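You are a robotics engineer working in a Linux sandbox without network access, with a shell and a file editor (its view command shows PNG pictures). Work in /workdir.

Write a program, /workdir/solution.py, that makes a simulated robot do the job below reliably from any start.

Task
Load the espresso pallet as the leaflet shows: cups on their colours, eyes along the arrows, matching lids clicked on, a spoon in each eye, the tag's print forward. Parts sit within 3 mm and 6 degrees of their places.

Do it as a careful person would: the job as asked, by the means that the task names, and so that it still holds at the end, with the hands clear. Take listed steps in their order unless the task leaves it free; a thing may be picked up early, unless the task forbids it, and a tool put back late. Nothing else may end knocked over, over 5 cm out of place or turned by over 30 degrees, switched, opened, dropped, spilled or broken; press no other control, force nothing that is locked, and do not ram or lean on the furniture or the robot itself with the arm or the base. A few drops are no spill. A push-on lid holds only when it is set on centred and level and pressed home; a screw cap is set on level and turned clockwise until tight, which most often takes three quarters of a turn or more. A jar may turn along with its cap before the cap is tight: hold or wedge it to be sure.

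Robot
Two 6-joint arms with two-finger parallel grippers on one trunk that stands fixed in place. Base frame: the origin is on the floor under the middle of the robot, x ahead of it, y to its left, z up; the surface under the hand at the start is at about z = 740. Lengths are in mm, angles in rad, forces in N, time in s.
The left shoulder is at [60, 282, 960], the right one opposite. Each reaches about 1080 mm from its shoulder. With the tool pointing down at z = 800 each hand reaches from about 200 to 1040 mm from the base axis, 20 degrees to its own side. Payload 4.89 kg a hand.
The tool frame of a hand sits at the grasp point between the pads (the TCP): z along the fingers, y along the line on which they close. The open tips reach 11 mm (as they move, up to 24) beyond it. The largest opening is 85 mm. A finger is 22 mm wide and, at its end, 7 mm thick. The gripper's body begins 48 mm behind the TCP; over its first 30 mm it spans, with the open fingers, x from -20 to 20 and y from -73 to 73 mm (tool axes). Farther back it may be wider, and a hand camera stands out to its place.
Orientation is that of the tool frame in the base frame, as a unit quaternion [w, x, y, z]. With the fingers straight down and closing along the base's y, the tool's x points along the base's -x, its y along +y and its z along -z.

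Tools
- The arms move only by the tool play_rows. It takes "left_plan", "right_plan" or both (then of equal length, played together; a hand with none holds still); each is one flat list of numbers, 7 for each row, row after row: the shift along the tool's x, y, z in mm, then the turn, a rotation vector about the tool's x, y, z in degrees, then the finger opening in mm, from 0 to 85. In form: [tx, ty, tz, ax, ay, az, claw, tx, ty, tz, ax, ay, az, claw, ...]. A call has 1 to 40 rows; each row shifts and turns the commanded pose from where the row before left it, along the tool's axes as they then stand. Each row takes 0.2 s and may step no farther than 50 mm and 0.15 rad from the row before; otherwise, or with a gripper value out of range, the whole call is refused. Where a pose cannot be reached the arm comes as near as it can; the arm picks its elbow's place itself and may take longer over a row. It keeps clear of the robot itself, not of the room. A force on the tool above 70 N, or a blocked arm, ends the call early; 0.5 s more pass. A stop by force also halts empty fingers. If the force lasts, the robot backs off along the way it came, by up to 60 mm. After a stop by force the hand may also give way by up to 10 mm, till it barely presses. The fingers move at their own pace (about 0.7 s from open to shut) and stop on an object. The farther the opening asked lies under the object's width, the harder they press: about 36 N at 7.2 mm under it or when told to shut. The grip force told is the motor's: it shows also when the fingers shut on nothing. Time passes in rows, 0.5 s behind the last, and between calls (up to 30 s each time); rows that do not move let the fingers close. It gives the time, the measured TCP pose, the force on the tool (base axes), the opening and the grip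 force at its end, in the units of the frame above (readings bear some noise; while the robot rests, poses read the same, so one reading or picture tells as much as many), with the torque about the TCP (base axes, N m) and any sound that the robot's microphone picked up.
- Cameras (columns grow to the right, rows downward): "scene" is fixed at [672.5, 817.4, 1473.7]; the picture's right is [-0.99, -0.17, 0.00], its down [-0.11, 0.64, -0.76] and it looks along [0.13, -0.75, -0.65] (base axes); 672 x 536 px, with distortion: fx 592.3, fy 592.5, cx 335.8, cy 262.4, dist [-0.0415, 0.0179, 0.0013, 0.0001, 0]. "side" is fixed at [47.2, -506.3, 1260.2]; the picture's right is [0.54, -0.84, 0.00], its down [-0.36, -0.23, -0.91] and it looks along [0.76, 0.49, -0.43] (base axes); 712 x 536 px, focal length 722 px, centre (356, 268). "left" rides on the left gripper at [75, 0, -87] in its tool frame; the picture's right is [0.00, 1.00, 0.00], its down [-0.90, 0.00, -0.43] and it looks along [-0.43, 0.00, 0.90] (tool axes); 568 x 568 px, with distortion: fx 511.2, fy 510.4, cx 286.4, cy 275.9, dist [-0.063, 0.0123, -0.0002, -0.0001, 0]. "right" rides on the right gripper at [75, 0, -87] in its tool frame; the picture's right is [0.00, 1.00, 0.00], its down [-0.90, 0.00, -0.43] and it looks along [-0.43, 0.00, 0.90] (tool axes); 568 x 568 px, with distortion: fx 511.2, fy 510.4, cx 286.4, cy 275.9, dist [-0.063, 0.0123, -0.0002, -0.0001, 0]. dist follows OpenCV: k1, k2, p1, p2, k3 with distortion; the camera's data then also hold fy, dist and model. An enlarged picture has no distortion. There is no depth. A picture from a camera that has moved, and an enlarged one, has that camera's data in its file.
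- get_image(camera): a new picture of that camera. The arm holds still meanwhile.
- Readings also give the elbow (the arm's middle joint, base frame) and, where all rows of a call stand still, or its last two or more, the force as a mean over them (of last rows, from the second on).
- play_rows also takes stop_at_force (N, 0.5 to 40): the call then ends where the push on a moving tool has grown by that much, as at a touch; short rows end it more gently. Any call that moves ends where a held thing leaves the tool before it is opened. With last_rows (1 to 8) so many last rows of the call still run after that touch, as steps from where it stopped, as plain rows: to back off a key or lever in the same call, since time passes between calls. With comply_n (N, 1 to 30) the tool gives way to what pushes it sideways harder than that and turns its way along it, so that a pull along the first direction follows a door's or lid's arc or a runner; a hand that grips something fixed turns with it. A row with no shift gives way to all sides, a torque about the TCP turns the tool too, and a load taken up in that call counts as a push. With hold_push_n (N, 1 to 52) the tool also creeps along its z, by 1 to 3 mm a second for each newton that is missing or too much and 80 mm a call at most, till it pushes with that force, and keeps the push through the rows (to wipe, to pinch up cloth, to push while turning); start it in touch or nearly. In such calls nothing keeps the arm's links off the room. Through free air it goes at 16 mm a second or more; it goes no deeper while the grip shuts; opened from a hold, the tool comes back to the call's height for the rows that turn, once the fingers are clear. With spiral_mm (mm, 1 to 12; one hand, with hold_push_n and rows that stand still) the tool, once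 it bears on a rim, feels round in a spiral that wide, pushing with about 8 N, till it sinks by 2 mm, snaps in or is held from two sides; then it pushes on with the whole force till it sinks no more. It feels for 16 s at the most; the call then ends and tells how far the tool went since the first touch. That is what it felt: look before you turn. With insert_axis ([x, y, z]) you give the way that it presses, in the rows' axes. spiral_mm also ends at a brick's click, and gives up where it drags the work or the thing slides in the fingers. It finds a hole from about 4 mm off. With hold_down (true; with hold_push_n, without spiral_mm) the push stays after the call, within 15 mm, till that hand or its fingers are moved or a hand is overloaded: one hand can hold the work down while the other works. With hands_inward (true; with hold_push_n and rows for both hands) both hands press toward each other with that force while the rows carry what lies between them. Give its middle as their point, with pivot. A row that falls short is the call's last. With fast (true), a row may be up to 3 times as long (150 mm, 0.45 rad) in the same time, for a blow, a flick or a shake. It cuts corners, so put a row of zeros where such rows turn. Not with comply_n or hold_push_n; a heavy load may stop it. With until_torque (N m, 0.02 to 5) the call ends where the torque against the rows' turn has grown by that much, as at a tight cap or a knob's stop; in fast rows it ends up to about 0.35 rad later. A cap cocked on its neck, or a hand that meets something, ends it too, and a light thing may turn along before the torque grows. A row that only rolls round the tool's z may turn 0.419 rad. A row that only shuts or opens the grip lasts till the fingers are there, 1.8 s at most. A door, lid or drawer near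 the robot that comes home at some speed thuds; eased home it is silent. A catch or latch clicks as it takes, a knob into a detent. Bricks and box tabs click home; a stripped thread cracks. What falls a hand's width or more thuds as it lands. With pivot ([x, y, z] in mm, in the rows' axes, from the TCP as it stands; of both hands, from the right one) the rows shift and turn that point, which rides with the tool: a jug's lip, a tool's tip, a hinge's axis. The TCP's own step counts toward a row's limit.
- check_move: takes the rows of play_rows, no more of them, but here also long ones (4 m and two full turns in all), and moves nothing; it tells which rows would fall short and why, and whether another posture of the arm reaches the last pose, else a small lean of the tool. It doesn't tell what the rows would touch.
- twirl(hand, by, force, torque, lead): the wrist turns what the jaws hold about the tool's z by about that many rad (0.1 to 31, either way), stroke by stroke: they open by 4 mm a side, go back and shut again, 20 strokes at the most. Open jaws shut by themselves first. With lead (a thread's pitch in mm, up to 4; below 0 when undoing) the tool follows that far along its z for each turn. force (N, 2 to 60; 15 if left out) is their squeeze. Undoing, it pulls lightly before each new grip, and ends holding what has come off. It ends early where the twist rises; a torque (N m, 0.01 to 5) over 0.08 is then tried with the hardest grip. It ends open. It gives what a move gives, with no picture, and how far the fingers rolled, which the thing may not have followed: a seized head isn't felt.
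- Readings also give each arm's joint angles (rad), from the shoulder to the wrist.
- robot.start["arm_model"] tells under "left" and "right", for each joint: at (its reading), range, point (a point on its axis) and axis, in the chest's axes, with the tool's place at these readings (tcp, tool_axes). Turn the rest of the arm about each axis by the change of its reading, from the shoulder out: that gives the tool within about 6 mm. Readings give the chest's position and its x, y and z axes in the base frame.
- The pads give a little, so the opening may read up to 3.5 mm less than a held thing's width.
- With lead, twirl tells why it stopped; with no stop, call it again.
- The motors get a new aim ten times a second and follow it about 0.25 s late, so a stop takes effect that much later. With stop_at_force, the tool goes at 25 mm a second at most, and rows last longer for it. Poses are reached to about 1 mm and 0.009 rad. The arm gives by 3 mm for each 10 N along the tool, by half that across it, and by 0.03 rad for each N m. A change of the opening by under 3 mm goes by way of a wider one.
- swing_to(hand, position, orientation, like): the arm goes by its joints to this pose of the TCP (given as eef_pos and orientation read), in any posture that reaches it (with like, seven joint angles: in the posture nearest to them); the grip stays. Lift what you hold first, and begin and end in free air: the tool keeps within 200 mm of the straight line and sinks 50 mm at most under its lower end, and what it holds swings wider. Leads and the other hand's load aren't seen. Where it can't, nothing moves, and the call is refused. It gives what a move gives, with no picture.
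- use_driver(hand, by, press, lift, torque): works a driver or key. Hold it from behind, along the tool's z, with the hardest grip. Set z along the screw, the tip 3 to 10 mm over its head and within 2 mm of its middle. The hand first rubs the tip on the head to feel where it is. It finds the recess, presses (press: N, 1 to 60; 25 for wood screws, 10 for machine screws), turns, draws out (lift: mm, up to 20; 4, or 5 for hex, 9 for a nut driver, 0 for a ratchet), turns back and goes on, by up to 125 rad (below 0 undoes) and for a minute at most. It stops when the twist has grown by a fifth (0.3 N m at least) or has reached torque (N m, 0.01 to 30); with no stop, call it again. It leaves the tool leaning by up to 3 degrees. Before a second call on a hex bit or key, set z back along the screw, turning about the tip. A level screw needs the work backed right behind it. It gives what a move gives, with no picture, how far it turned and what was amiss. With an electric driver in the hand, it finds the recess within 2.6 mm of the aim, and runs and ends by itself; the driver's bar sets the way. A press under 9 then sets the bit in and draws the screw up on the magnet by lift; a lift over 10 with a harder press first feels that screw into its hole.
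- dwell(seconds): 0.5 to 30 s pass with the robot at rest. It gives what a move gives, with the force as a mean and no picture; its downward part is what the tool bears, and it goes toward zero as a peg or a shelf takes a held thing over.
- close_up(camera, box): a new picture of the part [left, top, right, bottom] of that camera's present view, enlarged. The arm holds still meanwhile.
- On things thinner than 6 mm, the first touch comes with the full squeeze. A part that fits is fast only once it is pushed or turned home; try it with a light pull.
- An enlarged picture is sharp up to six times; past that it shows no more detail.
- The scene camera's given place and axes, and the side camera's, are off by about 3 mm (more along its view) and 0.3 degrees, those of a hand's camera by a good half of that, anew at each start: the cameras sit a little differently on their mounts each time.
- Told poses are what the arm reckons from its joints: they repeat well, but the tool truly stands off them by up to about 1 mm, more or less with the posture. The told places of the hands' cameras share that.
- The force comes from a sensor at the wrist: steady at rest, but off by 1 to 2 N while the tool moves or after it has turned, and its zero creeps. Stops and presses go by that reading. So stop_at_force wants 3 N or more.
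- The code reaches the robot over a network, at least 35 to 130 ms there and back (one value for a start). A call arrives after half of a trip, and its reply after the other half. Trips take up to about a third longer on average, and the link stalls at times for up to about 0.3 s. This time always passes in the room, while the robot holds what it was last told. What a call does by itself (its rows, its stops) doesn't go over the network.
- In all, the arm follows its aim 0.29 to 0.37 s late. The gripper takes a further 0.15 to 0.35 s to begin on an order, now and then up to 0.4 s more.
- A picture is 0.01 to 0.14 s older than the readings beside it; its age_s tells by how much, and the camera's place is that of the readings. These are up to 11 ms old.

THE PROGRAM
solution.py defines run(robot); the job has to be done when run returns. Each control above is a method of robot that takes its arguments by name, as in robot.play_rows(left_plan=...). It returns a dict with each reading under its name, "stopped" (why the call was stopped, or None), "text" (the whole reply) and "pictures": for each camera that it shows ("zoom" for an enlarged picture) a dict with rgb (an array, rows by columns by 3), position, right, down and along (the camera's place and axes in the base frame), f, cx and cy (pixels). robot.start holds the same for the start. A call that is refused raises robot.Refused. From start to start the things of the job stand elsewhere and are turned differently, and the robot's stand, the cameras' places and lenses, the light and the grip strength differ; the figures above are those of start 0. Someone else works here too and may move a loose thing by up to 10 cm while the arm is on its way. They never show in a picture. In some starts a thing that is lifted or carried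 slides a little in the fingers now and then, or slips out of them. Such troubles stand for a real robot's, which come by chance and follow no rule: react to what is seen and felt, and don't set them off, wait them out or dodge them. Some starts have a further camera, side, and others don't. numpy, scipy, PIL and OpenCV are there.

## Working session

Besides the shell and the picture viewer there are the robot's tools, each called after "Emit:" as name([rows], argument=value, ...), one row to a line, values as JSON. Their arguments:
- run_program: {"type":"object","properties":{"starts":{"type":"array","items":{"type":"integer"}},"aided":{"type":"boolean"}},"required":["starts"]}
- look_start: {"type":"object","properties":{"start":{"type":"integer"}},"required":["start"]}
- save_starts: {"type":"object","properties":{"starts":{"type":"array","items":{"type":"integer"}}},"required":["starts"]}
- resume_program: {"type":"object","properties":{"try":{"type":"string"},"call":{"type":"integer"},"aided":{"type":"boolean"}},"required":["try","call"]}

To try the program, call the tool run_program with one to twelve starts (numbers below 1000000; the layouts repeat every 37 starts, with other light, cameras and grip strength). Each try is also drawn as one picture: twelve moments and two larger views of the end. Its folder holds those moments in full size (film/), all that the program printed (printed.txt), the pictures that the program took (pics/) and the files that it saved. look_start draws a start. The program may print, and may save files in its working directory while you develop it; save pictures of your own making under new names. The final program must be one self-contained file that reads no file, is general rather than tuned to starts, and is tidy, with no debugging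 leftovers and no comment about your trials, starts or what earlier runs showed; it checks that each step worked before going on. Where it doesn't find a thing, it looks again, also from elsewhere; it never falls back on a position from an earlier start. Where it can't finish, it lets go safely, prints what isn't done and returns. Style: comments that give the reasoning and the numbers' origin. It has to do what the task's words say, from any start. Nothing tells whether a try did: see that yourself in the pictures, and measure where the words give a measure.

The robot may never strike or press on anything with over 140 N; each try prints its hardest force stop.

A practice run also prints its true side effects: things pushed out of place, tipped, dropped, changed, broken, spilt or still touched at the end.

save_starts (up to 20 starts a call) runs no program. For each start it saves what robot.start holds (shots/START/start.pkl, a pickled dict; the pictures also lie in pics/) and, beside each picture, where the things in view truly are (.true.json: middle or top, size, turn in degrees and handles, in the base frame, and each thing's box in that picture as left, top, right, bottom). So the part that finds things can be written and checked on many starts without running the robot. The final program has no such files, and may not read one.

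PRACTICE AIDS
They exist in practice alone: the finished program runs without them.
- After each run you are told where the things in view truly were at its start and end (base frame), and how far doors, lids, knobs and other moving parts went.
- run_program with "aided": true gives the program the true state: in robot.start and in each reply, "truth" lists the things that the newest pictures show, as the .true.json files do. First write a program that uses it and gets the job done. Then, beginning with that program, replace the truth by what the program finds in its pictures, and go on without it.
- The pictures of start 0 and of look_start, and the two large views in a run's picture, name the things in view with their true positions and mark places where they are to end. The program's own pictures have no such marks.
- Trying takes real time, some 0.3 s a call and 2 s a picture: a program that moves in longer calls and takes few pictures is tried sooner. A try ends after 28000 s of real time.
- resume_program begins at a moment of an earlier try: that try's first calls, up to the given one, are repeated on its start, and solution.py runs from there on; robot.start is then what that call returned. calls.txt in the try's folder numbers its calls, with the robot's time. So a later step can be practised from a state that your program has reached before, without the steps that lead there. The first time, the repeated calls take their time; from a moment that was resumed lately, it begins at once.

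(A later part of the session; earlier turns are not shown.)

```bash
cd /workdir && ls && wc -l dev/*.py && cat build.sh bd.sh lg.sh mk.py s4.py && ls runs | tail -20
```

```text
__pycache__
bd.sh
build.sh
built.py
dev
e1.py
lg.sh
mk.py
o1.txt
o2.txt
pics
runs
s1.py
s2.py
s2a.py
s2b.py
s3.py
s4.py
shots
solution.py
start0
t_114.py
t_a.py
t_b.py
t_ba.py
t_bc.py
t_bl.py
t_c.py
t_d.py
t_drop.py
t_e.py
t_env.py
t_ev.py
t_f.py
t_fall.py
t_fall2.py
t_geo.py
t_h.py
t_hue.py
t_i.py
t_k.py
t_lib.py
t_list.py
t_list2.py
t_m1.py
t_mnt.py
t_mont.py
t_p.py
t_p20.py
t_pk.py
t_r.py
t_s.py
t_slide.py
t_sp.py
t_sp2.py
t_sub.py
t_syaw.py
t_tag.py
t_tag2.py
t_tag3.py
t_tip.py
t_tip2.py
t_v.py
t_w.py
v
    98 dev/base0.py
   124 dev/debug.py
    24 dev/drops.py
   245 dev/p1_geometry.py
   373 dev/p2_vision.py
   152 dev/p3_bench.py
   409 dev/p4_finding.py
   413 dev/p5_planning.py
   693 dev/p6_acting.py
  2531 total
#!/bin/bash
cd /workdir; cat dev/p[0-9]_*.py > solution.py; [ "$1" = final ] || cat dev/debug.py >> solution.py; python -m py_compile solution.py && wc -l solution.py
#!/bin/bash
# bd.sh seed count kinds
./build.sh; cat dev/drops.py >> solution.py; echo "DROP_SEED, DROP_COUNT, DROP_KINDS = $1, $2, '$3'.split()" >> solution.py; python -m py_compile solution.py
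#!/bin/bash
# lg.sh run from to
awk -F'[][ ]+' -v a=$2 -v b=$3 '$2>=a && $2<=b' runs/$1/log.txt | sed -E 's/stopped in row ([0-9]+) \([a-z]+ hand\): /STOP\1 /; s/the force on the tool changed.*/touch/; s/\{.stop_at_force.: ([0-9.]+)\}/f\1/; s/ +/ /g; s/\[ /[/g; s/claw /c/; s/ play//' | cut -c1-150
# mk.py RUN CALL script : solution.py that resumes with the state of RUN at CALL and runs test(job)
import sys,pickle,glob,base64,json,os,subprocess
run,call,script=sys.argv[1],int(sys.argv[2]),sys.argv[3]
subprocess.run(['./build.sh'])
vs=pickle.load(open(f'runs/{run}/views.pkl','rb'))
mounts={v['hand']:v['mount'] for v in vs}
if os.path.exists(f'runs/{run}/states.pkl'):
    b=[s for s in pickle.load(open(f'runs/{run}/states.pkl','rb')) if s['call']<=call][-1]
    mounts=b['mounts']
else: b=[v for v in vs if v['call']>=call and v['bench']][0]['bench']
lens={h:json.load(open(f'runs/{run}/pics/000_{h}.json')) for h in ('left','right')}
def plain(o):
    import numpy as np
    if isinstance(o,np.ndarray): return {'__a':o.tolist()}
    if isinstance(o,np.generic): return o.item()
    if isinstance(o,dict): return {k:plain(v) for k,v in o.items()}
    return o
blob=json.dumps(plain(dict(mounts=mounts,bench=b,lens=lens)))
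open('solution.py','a').write(f'''
import json
SAVED = json.loads({blob!r}, object_hook=lambda d: np.array(d["__a"]) if "__a" in d else d)
def resumed(robot):
    robot.start = dict(robot.start, pictures={{h: dict(l, rgb=np.zeros((568, 568, 3), np.uint8)) for h, l in SAVED["lens"].items()}})
    job = Job(robot)
    for h, arm in job.arms.items():
        arm.mount = SAVED["mounts"][h]; arm.claw = min(arm.width(), 85)
    job.bench = b = Bench(SAVED["bench"]["pallet"]); b.leaflet = SAVED["bench"]["leaflet"]
    for p in b.parts: vars(p).update(SAVED["bench"]["parts"][str(p)])
    test(job)
_run = resumed
'''+open(script).read())
def test(job):
    b = job.bench
    b.tag.frame = b.pallet @ SLOT_PLACE
    job.inspect(job.arms["left"].look(), b.tag)
    job.load(); job.review(); job.load(); job.withdraw()
023_start111
023_start112
023_start113
023_start114
023_start116
023_start119
023_start120
023_start80
024_start114
024_start115
024_start117
024_start118
024_start121
024_start122
024_start123
024_start124
024_start125
024_start126
024_start127
024_start128
```

```bash
cd /workdir && cat dev/p1_geometry.py dev/p3_bench.py
```

```text
"""Load the espresso pallet in the leaflet's order.

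Back cups, their lids, front cups, their lids, four spoons, the tag.

Every part is found by fitting its outline to the hand cameras' pictures. A small planner then
picks the arm and the grip that suit both ends of the move; where none does (a toppled cup, a
part at the end of the reach) the part is set down on the way and taken again. After every move
the part is looked at, and whatever is not in its place is simply moved again.

Lengths are in mm and poses are 4 x 4 matrices. The sizes of parts, board and gripper were
measured by triangulation in enlarged pictures, those of the arms come from arm_model.
"""
import collections
import contextlib
import functools

import cv2
import numpy as np
from scipy.spatial.transform import Rotation

X, Y, Z = np.eye(3)
ALL_ROUND = range(0, 360, 15)


# ---------------------------------------------------------------- poses and solids

def turn(axis, degrees):
    """The pose that turns about an axis through the origin."""
    return pose(rotation=Rotation.from_rotvec(np.radians(degrees) * unit(axis)).as_matrix())


def pose(position=(0, 0, 0), rotation=None):
    result = np.eye(4)
    result[:3, 3] = position
    if rotation is not None:
        result[:3, :3] = rotation
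    return result


def shift(x, y, z):
    return pose((x, y, z))


def inv(frame):
    return np.linalg.inv(frame)


def apply(frame, points):
    return np.asarray(points, float) @ frame[:3, :3].T + frame[:3, 3]


def length(vectors):
    return np.linalg.norm(vectors, axis=-1)


def unit(vectors):
    vectors = np.asarray(vectors, float)
    return vectors / np.maximum(length(vectors), 1e-9)[..., None]


def angle(a, b):
    return np.degrees(np.arccos(np.clip(unit(a) @ unit(b), -1, 1)))


def rotation_vector(frame):
    return Rotation.from_matrix(frame[:3, :3]).as_rotvec()


def heading(frame):
    return np.degrees(np.arctan2(frame[1, 0], frame[0, 0]))


def tilt(frame):
    return angle(frame[:3, 2], Z)


def aligned(frame, direction, about=(0, 0, 0)):
    """The frame turned the shortest way, about its own point, till its z has this direction."""
    axis = np.cross(frame[:3, 2], direction)
    centre = pose(apply(frame, about))
    axis = axis if length(axis) > 1e-9 else frame[:3, 0]
    return centre @ turn(axis, angle(frame[:3, 2], direction)) @ inv(centre) @ frame


def blend(a, b, share):
    step = Rotation.from_rotvec(share * rotation_vector(inv(a) @ b)).as_matrix()
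    return pose(a[:3, 3] + share * (b[:3, 3] - a[:3, 3]), a[:3, :3] @ step)


def circle(radius, z, count=48):
    a = np.arange(count) * 2 * np.pi / count
    return np.stack([radius * np.cos(a), radius * np.sin(a), np.full(count, float(z))], 1)


def grid(xs, ys, zs):
    return np.stack(np.meshgrid(xs, ys, zs, indexing="ij"), -1).reshape(-1, 3).astype(float)


class Solid:
    """A box (x, y and z ranges) or, with radii, a cone about z; frame places it."""

    def __init__(self, x, y, z, radii=None, frame=None):
        self.low, self.high = np.array([x, y, z], float).T
        self.radii = radii
        self.frame = np.eye(4) if frame is None else frame
        self.back = inv(self.frame)
        self.centre = apply(self.frame, (self.low + self.high) / 2)
        self.reach = length(self.high - self.low) / 2

    def at(self, frame):
        return Solid(*zip(self.low, self.high), self.radii, frame @ self.frame)

    def radius(self, z):
        share = (z - self.low[2]) / (self.high[2] - self.low[2])
        return self.radii[0] + share * (self.radii[1] - self.radii[0])

    def distance(self, points):
        """Signed distance of each point from the surface."""
        p = apply(self.back, points)
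        out = np.maximum(self.low - p, p - self.high)
        if self.radii:
            wall = self.radius(np.clip(p[..., 2], self.low[2], self.high[2]))
            out = np.stack([np.hypot(p[..., 0], p[..., 1]) - wall, out[..., 2]], -1)
        return length(np.maximum(out, 0)) + np.minimum(out.max(-1), 0)

    def hides(self, points, eye, skin=0.35):
        """Which points lie behind it; the skin keeps a solid from hiding its own edges."""
        p = apply(self.back, points)
        way = apply(self.back, eye) - p
        way[np.abs(way) < 1e-9] = 1e-9
        a, b = (self.low + skin - p) / way, (self.high - skin - p) / way
        first = np.maximum(np.minimum(a, b).max(1), 0)
        last = np.minimum(np.maximum(a, b).min(1), 1)
        hit = first < last
        if self.radii:
            nearest = -(p[:, :2] * way[:, :2]).sum(1) / (way[:, :2] ** 2).sum(1)
            times = np.stack([first, last, np.minimum(np.maximum(nearest, first), last)])
            q = p + times[..., None] * way
            hit &= (np.hypot(q[..., 0], q[..., 1]) < self.radius(q[..., 2]) - skin).any(0)
        return hit

    def corners(self):
        if self.radii:
            points = np.vstack([circle(self.radii[0], self.low[2], 24),
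                                circle(self.radii[1], self.high[2], 24)])
        else:
            points = grid(*zip(self.low, self.high))
        return apply(self.frame, points)


class Ball:
    def __init__(self, x, y, z, radius):
        self.centre, self.reach = np.array([x, y, z]), radius

    def distance(self, points):
        return length(points - self.centre) - self.reach


def cone(z, radii, frame=None):
    r = max(radii)
    return Solid((-r, r), (-r, r), z, radii, frame)


def slab(half_x, half_y, z, frame=None):
    return Solid((-half_x, half_x), (-half_y, half_y), z, None, frame)


# ---------------------------------------------------------------- the parts and the bench

# Cup: origin in the middle of its foot, x toward the eye.
CUP_HEIGHT, CUP_FOOT, CUP_RIM, CUP_WALL = 62.0, 18.85, 26.8, 1.5
BAND = (42.0, 50.0)
EYE_SLOT, EYE_TOP = 38.2, 50.0
CUP_BODY = cone((0, CUP_HEIGHT), (CUP_FOOT, CUP_RIM))
EYE = Solid((32.3, 44), (-8.6, 8.6), (42, EYE_TOP))
EYE_NECK = Solid((24, 32.3), (-6.1, 6.1), (42, EYE_TOP))
# Lid: origin in the middle of its lower edge, which sits 54 mm up the cup once it is home.
LID_RADIUS, LID_SKIRT, LID_DOT, LID_SEAT = 29.9, 10.5, 13.8, 54.0
LID_BODY = cone((0, LID_SKIRT), (LID_RADIUS, LID_RADIUS))
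LID_CROWN = cone((LID_SKIRT, 14), (26.4, 25.4))
# Spoon: origin at the handle's end, the bowl bulging toward -y. It hangs by its bowl, 44 mm up.
SPOON_HANDLE, SPOON_BOWL = slab(3, 1, (0, 44)), slab(9.5, 2.6, (44, 70))
SPOON_HANG = 44.0
# The leaflet's view from above shows every bowl with its hollow toward its cup.
SPOON_SEAT = shift(EYE_SLOT, 0, EYE_TOP - SPOON_HANG) @ turn(Z, 90)
# Tag: origin in the middle of its lower edge, the print toward -x.
TAG = slab(1.5, 25, (0, 36))
SHAPES = {"cup": [CUP_BODY, EYE, EYE_NECK], "lid": [LID_BODY, LID_CROWN],
          "spoon": [SPOON_HANDLE, SPOON_BOWL], "tag": [TAG]}
MIDDLES = {"cup": (0, 0, 31), "lid": (0, 0, 7), "spoon": (0, 0, 35), "tag": (0, 0, 18)}

# Pallet: origin in the middle of the plate's top, x toward the back. Arrows point outward.
RINGS = {"blue": (56, 45), "orange": (56, -45), "red": (-34, 45), "yellow": (-34, -45)}
RING_RADII, RING_HEIGHT = (27.85, 26.55), 13.2
RING = cone((0, RING_HEIGHT), RING_RADII)
SLOT_PLACE = shift(-95, 0, 0)
SLOT = slab(6.5, 30, (0, 9.8), SLOT_PLACE)
PLATE = slab(105, 100, (-20, 0))
PALLET = [PLATE, SLOT] + [RING.at(shift(x, y, 0)) for x, y in RINGS.values()]
# The board with its holders and the table, in the pallet's frame: all are built together.
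BOARD_TOP, TABLE_TOP = -20.0, -28.0
BOARD = Solid((-155, 125), (-335, 335), (TABLE_TOP, BOARD_TOP))
TABLE = Solid((-231, 560), (-700, 700), (TABLE_TOP - 40, TABLE_TOP))
SPOON_PLACES = [shift(-100, y, BOARD_TOP + 4) for y in (-130, -180, -230, -280)]
SPOON_HOLDER = slab(8.6, 5.8, (-4, SPOON_HANG))
SPOON_HOLDERS = [SPOON_HOLDER.at(place) for place in SPOON_PLACES]
TAG_PLACE = shift(-115, 220, BOARD_TOP)
TAG_HOLDER = slab(6.5, 30, (0, 9.6), TAG_PLACE)
# The bench stands in a corner: wall and door frame to its right, shelves over its back.
ROOM = [Solid((-1500, 590), (-900, -665), (-800, 1500)), Solid((215, 590), (-700, 700), (605, 1500))]
PLATE_HEIGHT = 740 - TABLE_TOP
# Leaflet: origin in the middle of its lower edge; it leans back, 420 wide and 297 long.
LEAFLET_LEAN = shift(0, 0, 5) @ turn(Y, 27)
LEAFLET = Solid((0, 120), (-212, 212), (-5, 300), None, LEAFLET_LEAN)

# Hues in degrees; they move by about 4 degrees with the light.
HUES = {"red": 3, "orange": 22, "yellow": 46, "blue": 212, "green": 106}


def ring_place(colour):
    """Where this colour's cup belongs on the pallet, with its eye along the arrow."""
    x, y = RINGS[colour]
    return shift(x, y, 0) @ turn(Z, 90 * np.sign(y))


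# ---------------------------------------------------------------- the hand

DOWN = pose(rotation=np.diag([-1.0, 1.0, -1.0]))
# The hand camera in the tool frame: columns are the picture's right, its down and its view.
CAMERA = shift(75, 0, -88) @ turn(Y, -25.46) @ turn(Z, 90)


def tip_depth(opening):
    """How far the tips reach beyond the TCP: they ride on 57 mm links, 24 mm out when shut."""
    return np.sqrt(57.15 ** 2 - (opening / 2 - 5.4) ** 2) - 32.6


def finger_solids(opening):
    """Pad, finger and knuckle of both sides, in the tool frame."""
    tip, w = tip_depth(opening), opening / 2
    side = [Solid((-11, 11), (w, w + 7), (tip - 37.5, tip)),
            Solid((-9, 9), (w + 7, w + 14.5), (tip - 38, tip - 8.5)),
            Solid((-17, 17), (w, w + 33), (tip - 56, tip - 39))]
    return side + [solid.at(turn(Z, 180)) for solid in side]


# ---------------------------------------------------------------- what is known of the bench

class Part:
    """A cup, lid, spoon or the tag. Its colour is that of the cup which it belongs to."""

    def __init__(self, kind, colour=None, frame=None):
        self.kind, self.colour, self.frame = kind, colour, frame
        self.eye_seen = self.clicked = False
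        # Where it was lost, where the fingers last shut on nothing, and, for a fallen spoon or
        # tag, from where it was last seen.
        self.last = self.missed = self.seen_from = None

    def __str__(self):
        return f"{self.colour} {self.kind}" if self.colour else self.kind

    def solids(self, frame=None):
        frame = self.frame if frame is None else frame
        return [] if frame is None else [solid.at(frame) for solid in SHAPES[self.kind]]

    def middle(self):
        return apply(self.frame, MIDDLES[self.kind])

    def lose(self):
        self.last, self.frame, self.clicked = self.middle(), None, False


@functools.lru_cache(None)
def skin(kind, spacing=7.0):
    return np.vstack([surface_points(solid, spacing) for solid in SHAPES[kind]])


class Bench:
    """The pallet, the leaflet and the parts. A part's frame is None while it is lost or held."""

    def __init__(self, pallet):
        self.pallet, self.leaflet = pallet, None
        # The sides and tool poses that were tried since a part was last put down.
        self.tried = []
        self.floors = [solid.at(pallet) for solid in (TABLE, BOARD, PLATE)]
        self.fittings = [solid.at(pallet) for solid in PALLET[1:] + SPOON_HOLDERS + [TAG_HOLDER]]
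        self.room = [solid.at(pallet) for solid in ROOM]
        self.cups = {colour: Part("cup", colour) for colour in RINGS}
        self.lids = {colour: Part("lid", colour) for colour in RINGS}
        # The holders stand to the right, so the nearest two serve the cups on the left.
        self.spoons = [Part("spoon", colour, pallet @ place)
                       for colour, place in zip(("blue", "red", "orange", "yellow"), SPOON_PLACES)]
        self.tag = Part("tag", None, pallet @ TAG_PLACE)
        self.parts = [*self.cups.values(), *self.lids.values(), *self.spoons, self.tag]

    def loose_solids(self, *without):
        return [solid for part in self.parts if part not in without for solid in part.solids()]

    def stand(self):
        return [] if self.leaflet is None else [LEAFLET.at(self.leaflet)]

    def obstacles(self, *without):
        return self.fittings + self.room + self.stand() + self.loose_solids(*without)

    def level(self, points):
        """The height of the table, board or plate under each point; beside them, the table's."""
        p = apply(inv(self.pallet), points)[..., :2]
        top = np.full(p.shape[:-1], TABLE_TOP)
        for solid in (BOARD, PLATE):
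            top[((p > solid.low[:2]) & (p < solid.high[:2])).all(-1)] = solid.high[2]
        return top + self.pallet[2, 3]

    def gap_below(self, kind, frame):
        points = apply(frame, skin(kind))
        return (points[:, 2] - self.level(points)).min()

    def set_down(self, kind, frame, way=-Z):
        """The pose moved along a way till the part just touches what lies below."""
        for _ in range(2):
            frame = pose(way / -way[2] * self.gap_below(kind, frame)) @ frame
        return frame

    def goals(self, part):
        """The poses in which a part is where the leaflet shows it."""
        if part.kind == "cup":
            return [self.pallet @ ring_place(part.colour)]
        if part.kind == "tag":
            return [self.pallet @ SLOT_PLACE]
        cup = self.cups[part.colour].frame
        if part.kind == "spoon":
            return [cup @ SPOON_SEAT]
        return [cup @ shift(0, 0, LID_SEAT) @ turn(Z, yaw) for yaw in ALL_ROUND]

    def misfit(self, part):
        """How far a part is from its place, in mm and degrees. Lids and spoons have no wrong turn."""
        if part.frame is None or (part.colour and self.cups[part.colour].frame is None):
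            return np.inf, np.inf
        off = inv(self.goals(part)[0]) @ part.frame
        middle = np.array(MIDDLES[part.kind])
        return (length(apply(off, middle) - middle),
                tilt(off) if part.kind in ("lid", "spoon") else np.degrees(length(rotation_vector(off))))

    def wariness(self, sides, tools):
        """The cost of tool poses that have failed more than once, so that plans turn to others."""
        repeats = sum((sides == side) & (length(tools[..., :3, 3] - tool[:3, 3]) < 15)
                      & ((tools[..., :3, :3] * tool[:3, :3]).sum((-1, -2)) > 2.9)
                      for side, tool in self.tried)
        return 2.5 * np.maximum(repeats - 1, 0)

    def way_round(self, start, end):
        """Points that lead from one side of the pallet to the other in front of it."""
        a, b = apply(inv(self.pallet), [start, end])[:, 1]
        if a * b > 0 or min(abs(a), abs(b)) < 50:
            return []
        return apply(self.pallet, [(-132, 140 * np.sign(a), 0), (-132, 180 * np.sign(b), 0)])

    def way_out(self, part):
        """The shortest shift that draws a part out from under the plate, which stands on feet."""
        points = apply(inv(self.pallet) @ part.frame, skin(part.kind))
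        under = points[(PLATE.distance(points) < 3) & (points[:, 2] < -10)]
        steps = [way * (np.abs(way) @ PLATE.high + 5 - (under @ way).min())
                 for way in (X, -X, Y, -Y) if len(under)]
        return self.pallet[:3, :3] @ min(steps, key=length, default=np.zeros(3))

    def free_spots(self, part):
        """Up to three level spots on each side of the pallet with room for a cup and the hand."""
        solids, spots = self.obstacles(part) + self.floors[2:], []
        for side in (1, -1):
            points = apply(self.pallet, grid(np.arange(-105, 76, 15),
                                             side * np.arange(160, 450, 15), [0]))
            points[:, 2] = self.level(points)
            even = (self.level(points[:, None] + circle(48, 0, 8)) == points[:, 2:]).all(1)
            room = np.min([solid.distance(points + 10 * Z) for solid in solids], 0) * even
            # Beyond 75 mm more room is of no use, and nearer the middle both arms reach.
            worth = np.minimum(room, 75) - 0.04 * length((points - self.pallet[:3, 3] + 100 * X))
            worth[room < 52] = -np.inf
            for _ in range(3):
                if np.isfinite(worth.max()):
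                    spots.append(points[worth.argmax()])
                    worth[length(points - spots[-1]) < 65] = -np.inf
        return spots

    def stops(self, part, frame):
        """The poses in which a part that now has this one may be set down to be gripped anew."""
        if part.kind in ("spoon", "tag"):
            places = [self.pallet @ place
                      for place in (SPOON_PLACES if part.kind == "spoon" else [TAG_PLACE])]
            taken = [other.frame[:3, 3] for other in self.spoons
                     if other is not part and other.frame is not None]
            return [place @ turn(Z, yaw) for place in places for yaw in (0, 180)
                    if all(length(place[:3, 3] - point) > 10 for point in taken)]
        attitudes = [np.eye(4)]
        if part.kind == "cup" and tilt(frame) > 40:
            attitudes.append(pose(rotation=frame[:3, :3]) @ pose(-Z * CUP_HEIGHT / 2))
        return [self.set_down(part.kind, pose(spot) @ turn(Z, yaw) @ attitude)
                for spot in self.free_spots(part) for attitude in attitudes
                for yaw in range(0, 360, 30)]
```

```bash
cd /workdir && cat dev/p5_planning.py
```

```text
# ---------------------------------------------------------------- the arms

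SIDES = {"left": 1, "right": -1}
SHOULDER = np.array([60.0, 420.0, 960.0])
UPPER_ARM, FOREARM, WRIST_OFFSET, WRIST_LINK, TOOL_LENGTH = 425.0, 392.0, 134.0, 100.0, 242.0


def arm_axes(side, azimuth, pitch):
    """The arm plane's outward direction, its inward normal, and the wrist link's direction."""
    c, s = np.cos(azimuth)[..., None], np.sin(azimuth)[..., None]
    out = c * X + s * Y
    pitch = np.asarray(pitch)[..., None]
    return out, side * (s * X - c * Y), np.cos(pitch) * out - np.sin(pitch) * Z


def posture(side, tools):
    """Azimuth, shoulder, elbow, wrist pitch, swing and roll for tool poses, with the elbow up."""
    x, z = tools[..., :3, 0], tools[..., :3, 2]
    wrist = tools[..., :3, 3] - TOOL_LENGTH * z - SHOULDER * (1, side, 1)
    span = np.maximum(length(wrist[..., :2]), WRIST_OFFSET)
    azimuth = np.arctan2(wrist[..., 1], wrist[..., 0]) + side * np.arcsin(WRIST_OFFSET / span)
    out, inward, _ = arm_axes(side, azimuth, 0)
    pitch = np.arctan2(-(z * out).sum(-1), -z[..., 2])
    link = arm_axes(side, azimuth, pitch)[2]
    joint = wrist - WRIST_LINK * link
    far, high = (joint * out).sum(-1), joint[..., 2]
    bend = (far ** 2 + high ** 2 - UPPER_ARM ** 2 - FOREARM ** 2) / (2 * UPPER_ARM * FOREARM)
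    elbow = np.arccos(np.clip(bend, -1, 1))
    shoulder = np.arctan2(far, high) - np.arctan2(FOREARM * np.sin(elbow),
                                                  UPPER_ARM + FOREARM * np.cos(elbow))
    swing = np.arccos(np.clip((z * inward).sum(-1), -1, 1))
    roll = np.arctan2((np.cross(x, link) * z).sum(-1), -(link * x).sum(-1))
    return np.stack([azimuth, shoulder, elbow, pitch, swing, roll], -1)


def skeleton(side, joints):
    """The tool pose of one posture, and balls (x, y, z, radius) over forearm and wrist."""
    azimuth, shoulder, elbow, pitch, swing, roll = joints
    out, inward, link = arm_axes(side, azimuth, pitch)
    bend = SHOULDER * (1, side, 1) + UPPER_ARM * (np.sin(shoulder) * out + np.cos(shoulder) * Z)
    end = bend + FOREARM * (np.sin(shoulder + elbow) * out + np.cos(shoulder + elbow) * Z)
    joint = end + WRIST_OFFSET * inward
    wrist = joint + WRIST_LINK * link
    z = np.cos(swing) * inward - np.sin(swing) * (np.sin(pitch) * out + np.cos(pitch) * Z)
    x = -np.cos(roll) * link - np.sin(roll) * np.cross(z, link)
    centres = [bend, (bend + 3 * end) / 4, end, (end + joint) / 2, joint, joint - 30 * link, wrist]
    return (pose(wrist + TOOL_LENGTH * z, np.column_stack([x, np.cross(z, x), z])),
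            np.column_stack([centres, np.full(len(centres), 62.0)]))


def strain(side, tools):
    """How awkward tool poses are for an arm; infinite near a joint's end or a singular pose."""
    azimuth, _, elbow, _, swing, roll = np.moveaxis(posture(side, tools), -1, 0)
    lean = np.degrees(np.arccos(np.clip(-tools[..., 2, 2], -1, 1)))
    # The roll ends at 3.05 rad, and with the elbow at 0.3 rad only 9 mm of reach are left.
    fine = ((elbow > 0.3) & (elbow < 2.6) & (np.abs(swing - np.pi / 2) < 1.1)
            & (np.abs(roll) < 2.95) & (np.abs(azimuth) < 1.3) & (lean < 56))
    cost = ((lean / 35) ** 2 + (np.maximum(0.65 - elbow, 0) / 0.3) ** 2 + 0.03 * roll ** 2
            + 0.3 * azimuth ** 2)
    return np.where(fine, cost, np.inf)


def raised(tool, height):
    return shift(0, 0, height) @ tool


def within_reach(side, tool):
    """The pose, drawn toward the shoulder as far as it takes to leave the elbow bent."""
    while (joints := posture(side, tool))[2] < 0.3:
        tool = pose(-3 * arm_axes(side, joints[0], 0)[0] - 0.5 * Z) @ tool
    return tool


# ---------------------------------------------------------------- room to move

def surface_points(solid, spacing=7.0):
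    if solid.radii:
        heights = np.linspace(solid.low[2], solid.high[2], 5)
        points = np.vstack([circle(solid.radius(z), z, 20) for z in heights])
    else:
        points = grid(*(np.linspace(a, b, int(np.ceil((b - a) / spacing)) + 1)
                        for a, b in zip(solid.low, solid.high)))
    return apply(solid.frame, points)


def as_balls(points, radius=0.0):
    return np.column_stack([points, np.full(len(points), radius)])


@functools.lru_cache(None)
def hand_balls(opening):
    """The hand as balls in the tool frame: fingers, links, palm, body, cable box and camera."""
    fingers = [surface_points(solid, spacing)
               for solid, spacing in zip(finger_solids(opening), (8, 10, 17) * 2)]
    return np.vstack([as_balls(np.vstack(fingers)),
                      as_balls(grid([0], np.linspace(-52, 52, 7), [-68, -88]), 22),
                      as_balls(grid([0], [0], [-110, -140, -170, -200]), 44),
                      [(-36, 0, -101, 28), (52, 0, -108, 20), (80, 0, -99, 28)]])


def placed(frame, balls):
    return np.column_stack([apply(frame, balls[:, :3]), balls[:, 3]])


def arm_balls(side, tool, opening, load=None):
    """The whole arm's balls in the base frame; load holds more of them in the tool frame."""
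    balls = hand_balls(round(opening))
    balls = balls if load is None else np.vstack([balls, load])
    return np.vstack([placed(tool, balls), skeleton(side, posture(side, tool))[1]])


def rest_pose(side):
    """Where a hand waits: drawn back, and on the right clear of the wall."""
    return shift(*((300, 350) if side > 0 else (330, -305)), 1040) @ DOWN


@functools.lru_cache(None)
def resting_arm(side):
    """An arm at its rest as an obstacle, with 20 mm to spare."""
    balls = arm_balls(side, rest_pose(side), 85)
    return [Ball(*ball) for ball in balls[balls[:, 3] > 0] + (0, 0, 0, 20)]


def as_solids(balls, tool, opening):
    """A hand or a whole arm as an obstacle to the other."""
    return ([Ball(*ball) for ball in balls if ball[3] > 0]
            + [solid.at(tool) for solid in finger_solids(opening)])


def clearance(balls, solids, enough=25.0):
    """The least gap between balls and solids, up to enough."""
    least = enough
    for solid in solids:
        near = balls[length(balls[:, :3] - solid.centre) - balls[:, 3] < solid.reach + least]
        if len(near):
            least = min(least, (solid.distance(near[:, :3]) - near[:, 3]).min())
    return least


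def route(side, start, end, opening, load, solids, floor, via=()):
    """Tool poses from start to end: straight up, across by the joints, straight down.

    The way across is the lowest that clears the solids and keeps everything above floor. Points
    in via bend it sideways.
    """
    near = length((end - start)[:2, 3]) < 25 and length(rotation_vector(inv(start) @ end)) < 0.3
    corners = np.array([start[:3, 3], *via, end[:3, 3]])[:, :2]
    run = np.concatenate([[0], np.cumsum(length(np.diff(corners, axis=0)))])
    best = 3, None
    for level in min(start[2, 3], end[2, 3]) + np.arange(0, 330, 15):
        a, b = (posture(side, within_reach(side, raised(tool, max(level - tool[2, 3], 0))))
                for tool in (start, end))
        # Every other pose becomes a row, which may be 50 mm and 0.15 rad long.
        rows = int(max(np.hypot(run[-1], (end - start)[2, 3]) / 40, np.abs(b - a).max() / 0.12)) + 1
        shares = np.linspace(0, 1, 2 * rows + 1)
        way = np.array([skeleton(side, a + share * (b - a))[0] for share in shares])
        if len(via):
            way[1:-1, :2, 3] = np.transpose([np.interp(shares[1:-1] * run[-1], run, values)
                                             for values in corners.T])
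        way = [within_reach(side, tool) for tool in way]
        balls = np.vstack([arm_balls(side, tool, opening, load) for tool in way])
        gap = clearance(balls, solids)
        if near and gap > 2:
            return [end, end]
        gap = min(gap, (balls[:, 2] - balls[:, 3]).min() - floor)
        if gap > best[0]:
            # The arm lags and would cut the corners, so it waits a row at each.
            best = gap, way[:1] + way[::2] + way[-1:] + [end]
        if gap >= 14:
            break
    return best[1]


def viewpoints(side, target, distance, pitch, aside=0):
    """Tool poses that look at a point, the best first; aside walks round it, in degrees."""
    way = target - SHOULDER * (1, side, 1)
    azimuth = np.degrees(np.arctan2(way[1], way[0]))
    # The fingers fill the picture's lower corners, so the target goes 4 degrees above its middle.
    sight = inv(CAMERA @ turn(X, 4) @ shift(0, 0, distance))
    options = [(more + abs(round_) / 2, turn(Z, azimuth + aside + round_) @ turn(Y, -pitch - more))
               for more in range(0, 50, 5) for round_ in (0, -20, 20, -40, 40)]
    tools = [pose(target) @ rotation @ DOWN @ pose(rotation=CAMERA[:3, :3])
             @ turn(X, 4) @ sight for _, rotation in sorted(options, key=lambda pair: pair[0])]
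    return [tool for tool in tools if strain(side, tool) < 4]


# ---------------------------------------------------------------- grips

# Grips are approached from this far above, which also draws a spoon out of its 44 mm holder.
HOVER = 54.0
# The lid leaves the fingers no room to take a spoon all the way: it slides the last bit alone.
DROP = {"spoon": 17.0}
Grip = collections.namedtuple("Grip", "tool width opening cost")
Move = collections.namedtuple("Move", "hand grip end final")


def pinch(azimuth, pitch, top, depth, width, opening, cost=0.0):
    """A grip across a part's axis at height top, whose pads reach at most depth below that.

    The hand is pitched about the line on which it closes. The contact then moves toward the
    pad's lower corner, so as to stay 7 mm or more inside both of the edges that meet there.
    """
    c, s = np.cos(np.radians(pitch)), abs(np.sin(np.radians(pitch)))
    if abs(pitch) <= 60:
        from_side = min(11, max(11 - 4 * abs(pitch) / 45, depth / (c + s)))
        from_tip = (depth - from_side * s) / c
    else:
        from_side, from_tip = min(depth, 11), 11
    contact = shift(np.sign(pitch) * (11 - from_side), 0, tip_depth(width) - from_tip)
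    tool = turn(Z, azimuth) @ shift(0, 0, top) @ turn(Y, -pitch) @ DOWN @ inv(contact)
    return Grip(tool, width, opening, cost)


def both_ways(*pitches):
    return (0,) + pitches + tuple(-pitch for pitch in pitches)


GRIPS = {
    # By the rim: 9 mm deep passes over the eye, 16 mm deep leaves more room for error. The steep
    # pitches are for a cup that lies on its side.
    "cup": [pinch(azimuth, pitch, CUP_HEIGHT, depth, 2 * CUP_RIM, 72, cost)
            for azimuth in ALL_ROUND for depth, cost in ((16, 0), (9.2, 0.6))
            for pitch in both_ways(10, 20, 30, 38, 45, 68, 83, 98, 113)],
    # By the skirt, with the pads 1.5 mm over the lid's lower edge, or more where it leans.
    "lid": [pinch(azimuth, pitch, LID_SKIRT, depth, 2 * LID_RADIUS, 76, cost)
            for azimuth in ALL_ROUND for depth, cost in ((9, 0), (7, 0.8))
            for pitch in both_ways(8, 16, 24, 32, 40)],
    "spoon": [pinch(azimuth, pitch, 70, 21.5, 4.8, 20)
              for azimuth in (0, 180) for pitch in both_ways(5, 10, 15, 20, 25, 30, 35, 40)],
    "tag": [pinch(azimuth, pitch, 36, 20, 50, 66)
            for azimuth in (0, 180) for pitch in both_ways(10, 20, 30, 40)]}


def crowding(bench, part, frame, hand, grip, obstacles, least=2.4):
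    """The cost of how near a grip and its approach come to things; infinite if they may touch."""
    shut, opened = (arm_balls(SIDES[hand], frame @ grip.tool, opening)
                    for opening in (grip.width, grip.opening))
    if clearance(np.vstack([shut, opened]), bench.floors, 1) < least / 3:
        return np.inf
    balls = np.vstack([shut] + [opened + (0, 0, height, 0) for height in (0, 10, 22, 36, HOVER)])
    if part.kind == "cup":
        # An eye that hasn't been seen may be anywhere round the band.
        eye = [EYE, EYE_NECK] if part.eye_seen else [cone((42, EYE_TOP), (45, 45))]
        obstacles = obstacles + [solid.at(frame) for solid in eye]
    gap = clearance(balls, obstacles + resting_arm(-SIDES[hand]), 9)
    return np.inf if gap < least else ((9 - gap) / 5) ** 2


def cheapest_way(costs, goal_count):
    """The (place, choice) pairs of the cheapest way from place 0 to a goal, in up to four moves.

    costs holds what each choice of hand and grip costs at each place: start, goals, stops.
    """
    places = np.arange(len(costs))
    to_go = np.where((places > 0) & (places <= goal_count), 0, np.inf)
    stages, best, least = [], None, np.inf
    # One more move counts as much as two rather awkward grips.
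    while len(stages) < 4 and least > 4 * (len(stages) + 1):
        ends = costs + to_go[:, None]
        totals = costs + ends.min(0) + 4
        stages.append((totals.argmin(1), ends.argmin(0)))
        if totals[0].min() < least:
            best, least = list(stages), totals[0].min()
        to_go = np.where(places > goal_count, totals.min(1), np.inf)
    way, place = [], 0
    for choice_at, end_of in reversed(best or []):
        choice = choice_at[place]
        way += [(place, choice), (end_of[choice], choice)]
        place = end_of[choice]
    return way


def plan_move(bench, part, start, held=None):
    """The first move on a part's way from start to its place, or None if there is no way.

    A part that is held, by the hand and the grip given, keeps those for this move.
    Reach is worked out for every choice at once. Room is slow to work out, so that is done only
    for the way that leads so far, and what is untested counts for more as the search goes on.
    """
    choices = [held] * bool(held) + [(hand, grip) for hand in SIDES for grip in GRIPS[part.kind]]
    goals, stops = bench.goals(part), bench.stops(part, start)
    frames = np.array([start] + [raised(goal, DROP.get(part.kind, 0)) for goal in goals] + stops)
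    tools = frames[:, None] @ np.array([grip.tool for _, grip in choices])
    sides = np.array([SIDES[hand] for hand, _ in choices])
    costs = np.tile([float(grip.cost) for _, grip in choices], (len(frames), 1))
    costs += bench.wariness(sides, tools)
    for side in SIDES.values():
        some = tools[:, sides == side]
        costs[:, sides == side] += np.maximum(strain(side, some), strain(side, raised(some, HOVER)))
    untested, surcharge, obstacles = np.isfinite(costs), 0.0, bench.obstacles(part)
    if held:
        costs[0], costs[0, 0], untested[0] = np.inf, 0, False
    while way := cheapest_way(costs + surcharge * untested, len(goals)):
        if not any(untested[pair] for pair in way):
            place, choice = way[1]
            return Move(*choices[choice], frames[place], len(way) == 2)
        for place, choice in (pair for pair in way if untested[pair]):
            costs[place, choice] += crowding(bench, part, frames[place], *choices[choice], obstacles)
            untested[place, choice] = False
            if np.isinf(costs[place, choice]):
                break
        else:
            surcharge += 0.03
    return None


def plan_press(bench, lid):
    """The best hand and tool pose for pressing on the middle of a lid with shut fingers."""
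    presses = [Grip(turn(Z, azimuth) @ shift(0, 0, LID_DOT) @ turn(Y, -pitch) @ DOWN
                    @ shift(-11 * np.sign(pitch), 0, -tip_depth(0)), 0, 0, 0)
               for azimuth in range(0, 360, 45) for pitch in both_ways(15, 30, 40)]
    options = [(strain(side, lid.frame @ press.tool) + strain(side, raised(lid.frame @ press.tool, HOVER))
                + crowding(bench, lid, lid.frame, hand, press, bench.obstacles(lid)), hand, press.tool)
               for hand, side in SIDES.items() for press in presses]
    return min(options, key=lambda option: option[0])[1:]


# ---------------------------------------------------------------- taking up what has fallen

# Grips on a fallen part: where the pads' middle goes, the line they close on, the width and the
# cost. The cheap ones leave the part's top to the other hand; the rest only get it into the open.
FloorGrip = collections.namedtuple("FloorGrip", "point axis width cost")
FLOOR_GRIPS = {
    "spoon": [FloorGrip(z * Z, X, 6, cost) for z, cost in ((29, 0), (21, 0.5), (10, 1))]
    + [FloorGrip(57 * Z, X, 19, 4), FloorGrip(35 * Z, Z, 70, 5)],
    "tag": [FloorGrip(z * Z, Y, 50, cost) for z, cost in ((0, 0), (-5, 1), (18, 4), (38, 4.5))]
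    + [FloorGrip(18 * Z + y * Y, Z, 36, 4.5) for y in (0, -25, 25)]}


def floor_grip(bench, part, where, yaw, pitch):
    """A grip from above on a fallen part, with the tips down on what it lies on."""
    point, line = apply(part.frame, where.point), part.frame[:3, :3] @ where.axis
    if part.kind == "spoon" and where.axis is X:
        line = np.cross(Z, part.frame[:3, 2])
    opening, tip = where.width + 11, tip_depth(where.width)
    tool = (pose(point) @ turn(Z, np.degrees(np.arctan2(-line[0], line[1])) + yaw)
            @ turn(Y, -pitch) @ DOWN @ shift(-7 * np.sign(pitch), 0, -tip))
    corners = apply(tool, grid([-11, 11], [-opening / 2 - 7, opening / 2 + 7], [tip]))
    rise = max((bench.level(corners) + 1 - corners[:, 2]).max(), -16)
    cost = where.cost + abs(pitch) / 8 + 0.5 * (yaw % 180 > 0)
    # Two pictures give the part's height to about 5 mm. Tips any higher would close over it.
    if rise > 9 or abs(unit(line)[2]) > 0.5:
        cost = np.inf
    return Grip(inv(part.frame) @ raised(tool, rise), where.width, opening, cost)


def plan_floor_grip(bench, part):
    """The best hand for a floor grip with the grip's place, yaw and pitch; None if none has room."""
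    best, obstacles = (np.inf, None), bench.obstacles(part)
    for where in FLOOR_GRIPS[part.kind]:
        # The closing pads turn a thin handle that lies askew between them.
        for yaw in (0, 180, 12, 192, -12, 168) if where.width < 10 else (0, 180):
            for pitch in both_ways(15, 30):
                grip = floor_grip(bench, part, where, yaw, pitch)
                tool = part.frame @ grip.tool
                for hand, side in SIDES.items():
                    cost = (grip.cost + bench.wariness(side, tool)
                            + max(strain(side, tool), strain(side, raised(tool, HOVER))))
                    if cost < best[0]:
                        cost += crowding(bench, part, part.frame, hand, grip, obstacles)
                        best = min(best, (cost, (hand, where, yaw, pitch)), key=lambda pair: pair[0])
    return best[1]


def squared(tool, point, axis):
    """A grip as the closing pads leave it: centred on a point and along an axis of the part."""
    turned = tool @ turn(X, -90)
    way = axis if axis @ tool[:3, 1] > 0 else -axis
    tool = aligned(turned, way, apply(inv(turned), point)) @ turn(X, 90)
    return tool @ shift(0, apply(inv(tool), point)[1], 0)


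# How far back along its fingers a hand waits before a hand-over and withdraws after it.
STAND_OFF = 120.0


def backed(tool, distance):
    return tool @ shift(0, 0, -distance)


def hands_clear(grip, other):
    """Whether two grips on one part leave each other room, also while the hands come and go."""
    balls = np.vstack([placed(backed(other.tool, back), hand_balls(other.opening)) for back in (0, 30, 60)])
    tools = [backed(grip.tool, back) for back in (0, 30, 60)]
    return all(clearance(balls, as_solids(placed(tool, hand_balls(grip.opening)), tool, grip.opening)) > 2
               for tool in tools)


def plan_meeting(bench, part, hand, grip):
    """Where a hand best passes a part to the other: its tool pose and the other's grip, or None.

    Neither hand can point sideways, so they lean 45 degrees each and form a V.
    """
    side, options = SIDES[hand], []
    # Over open board, should the part fall again.
    places = np.vstack([grid([-130], np.arange(-100, 151, 50), [125]), grid([-50, 0], [-200, 200], [125])])
    vees = np.array([bench.pallet @ pose(place) @ turn(Z, yaw) @ turn(Y, -pitch)
                     for place in places for yaw in range(-45, 46, 15) for pitch in (0, 15)])
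    for other in GRIPS[part.kind]:
        mine, theirs = grip.tool[:3, 2], other.tool[:3, 2]
        if theirs[2] < -0.999 and 60 < angle(mine, theirs) < 110 and hands_clear(grip, other):
            up, left = -unit(mine + theirs), side * unit(theirs - mine)
            frames = vees @ inv(pose(MIDDLES[part.kind], np.column_stack([np.cross(left, up), left, up])))
            costs = sum(strain(side, backed(frames @ grip.tool, back))
                        + strain(-side, backed(frames @ other.tool, back)) for back in (0, STAND_OFF))
            options += [(cost, frame, other) for cost, frame in zip(costs, frames) if np.isfinite(cost)]
    for _, frame, other in sorted(options, key=lambda option: option[0]):
        balls = np.vstack([arm_balls(whose, backed(frame @ hold.tool, back), hold.opening)
                           for whose, hold in ((side, grip), (-side, other)) for back in (0, STAND_OFF)])
        if clearance(balls, bench.obstacles(part) + bench.floors) > 20:
            return frame @ grip.tool, other
    return None
```

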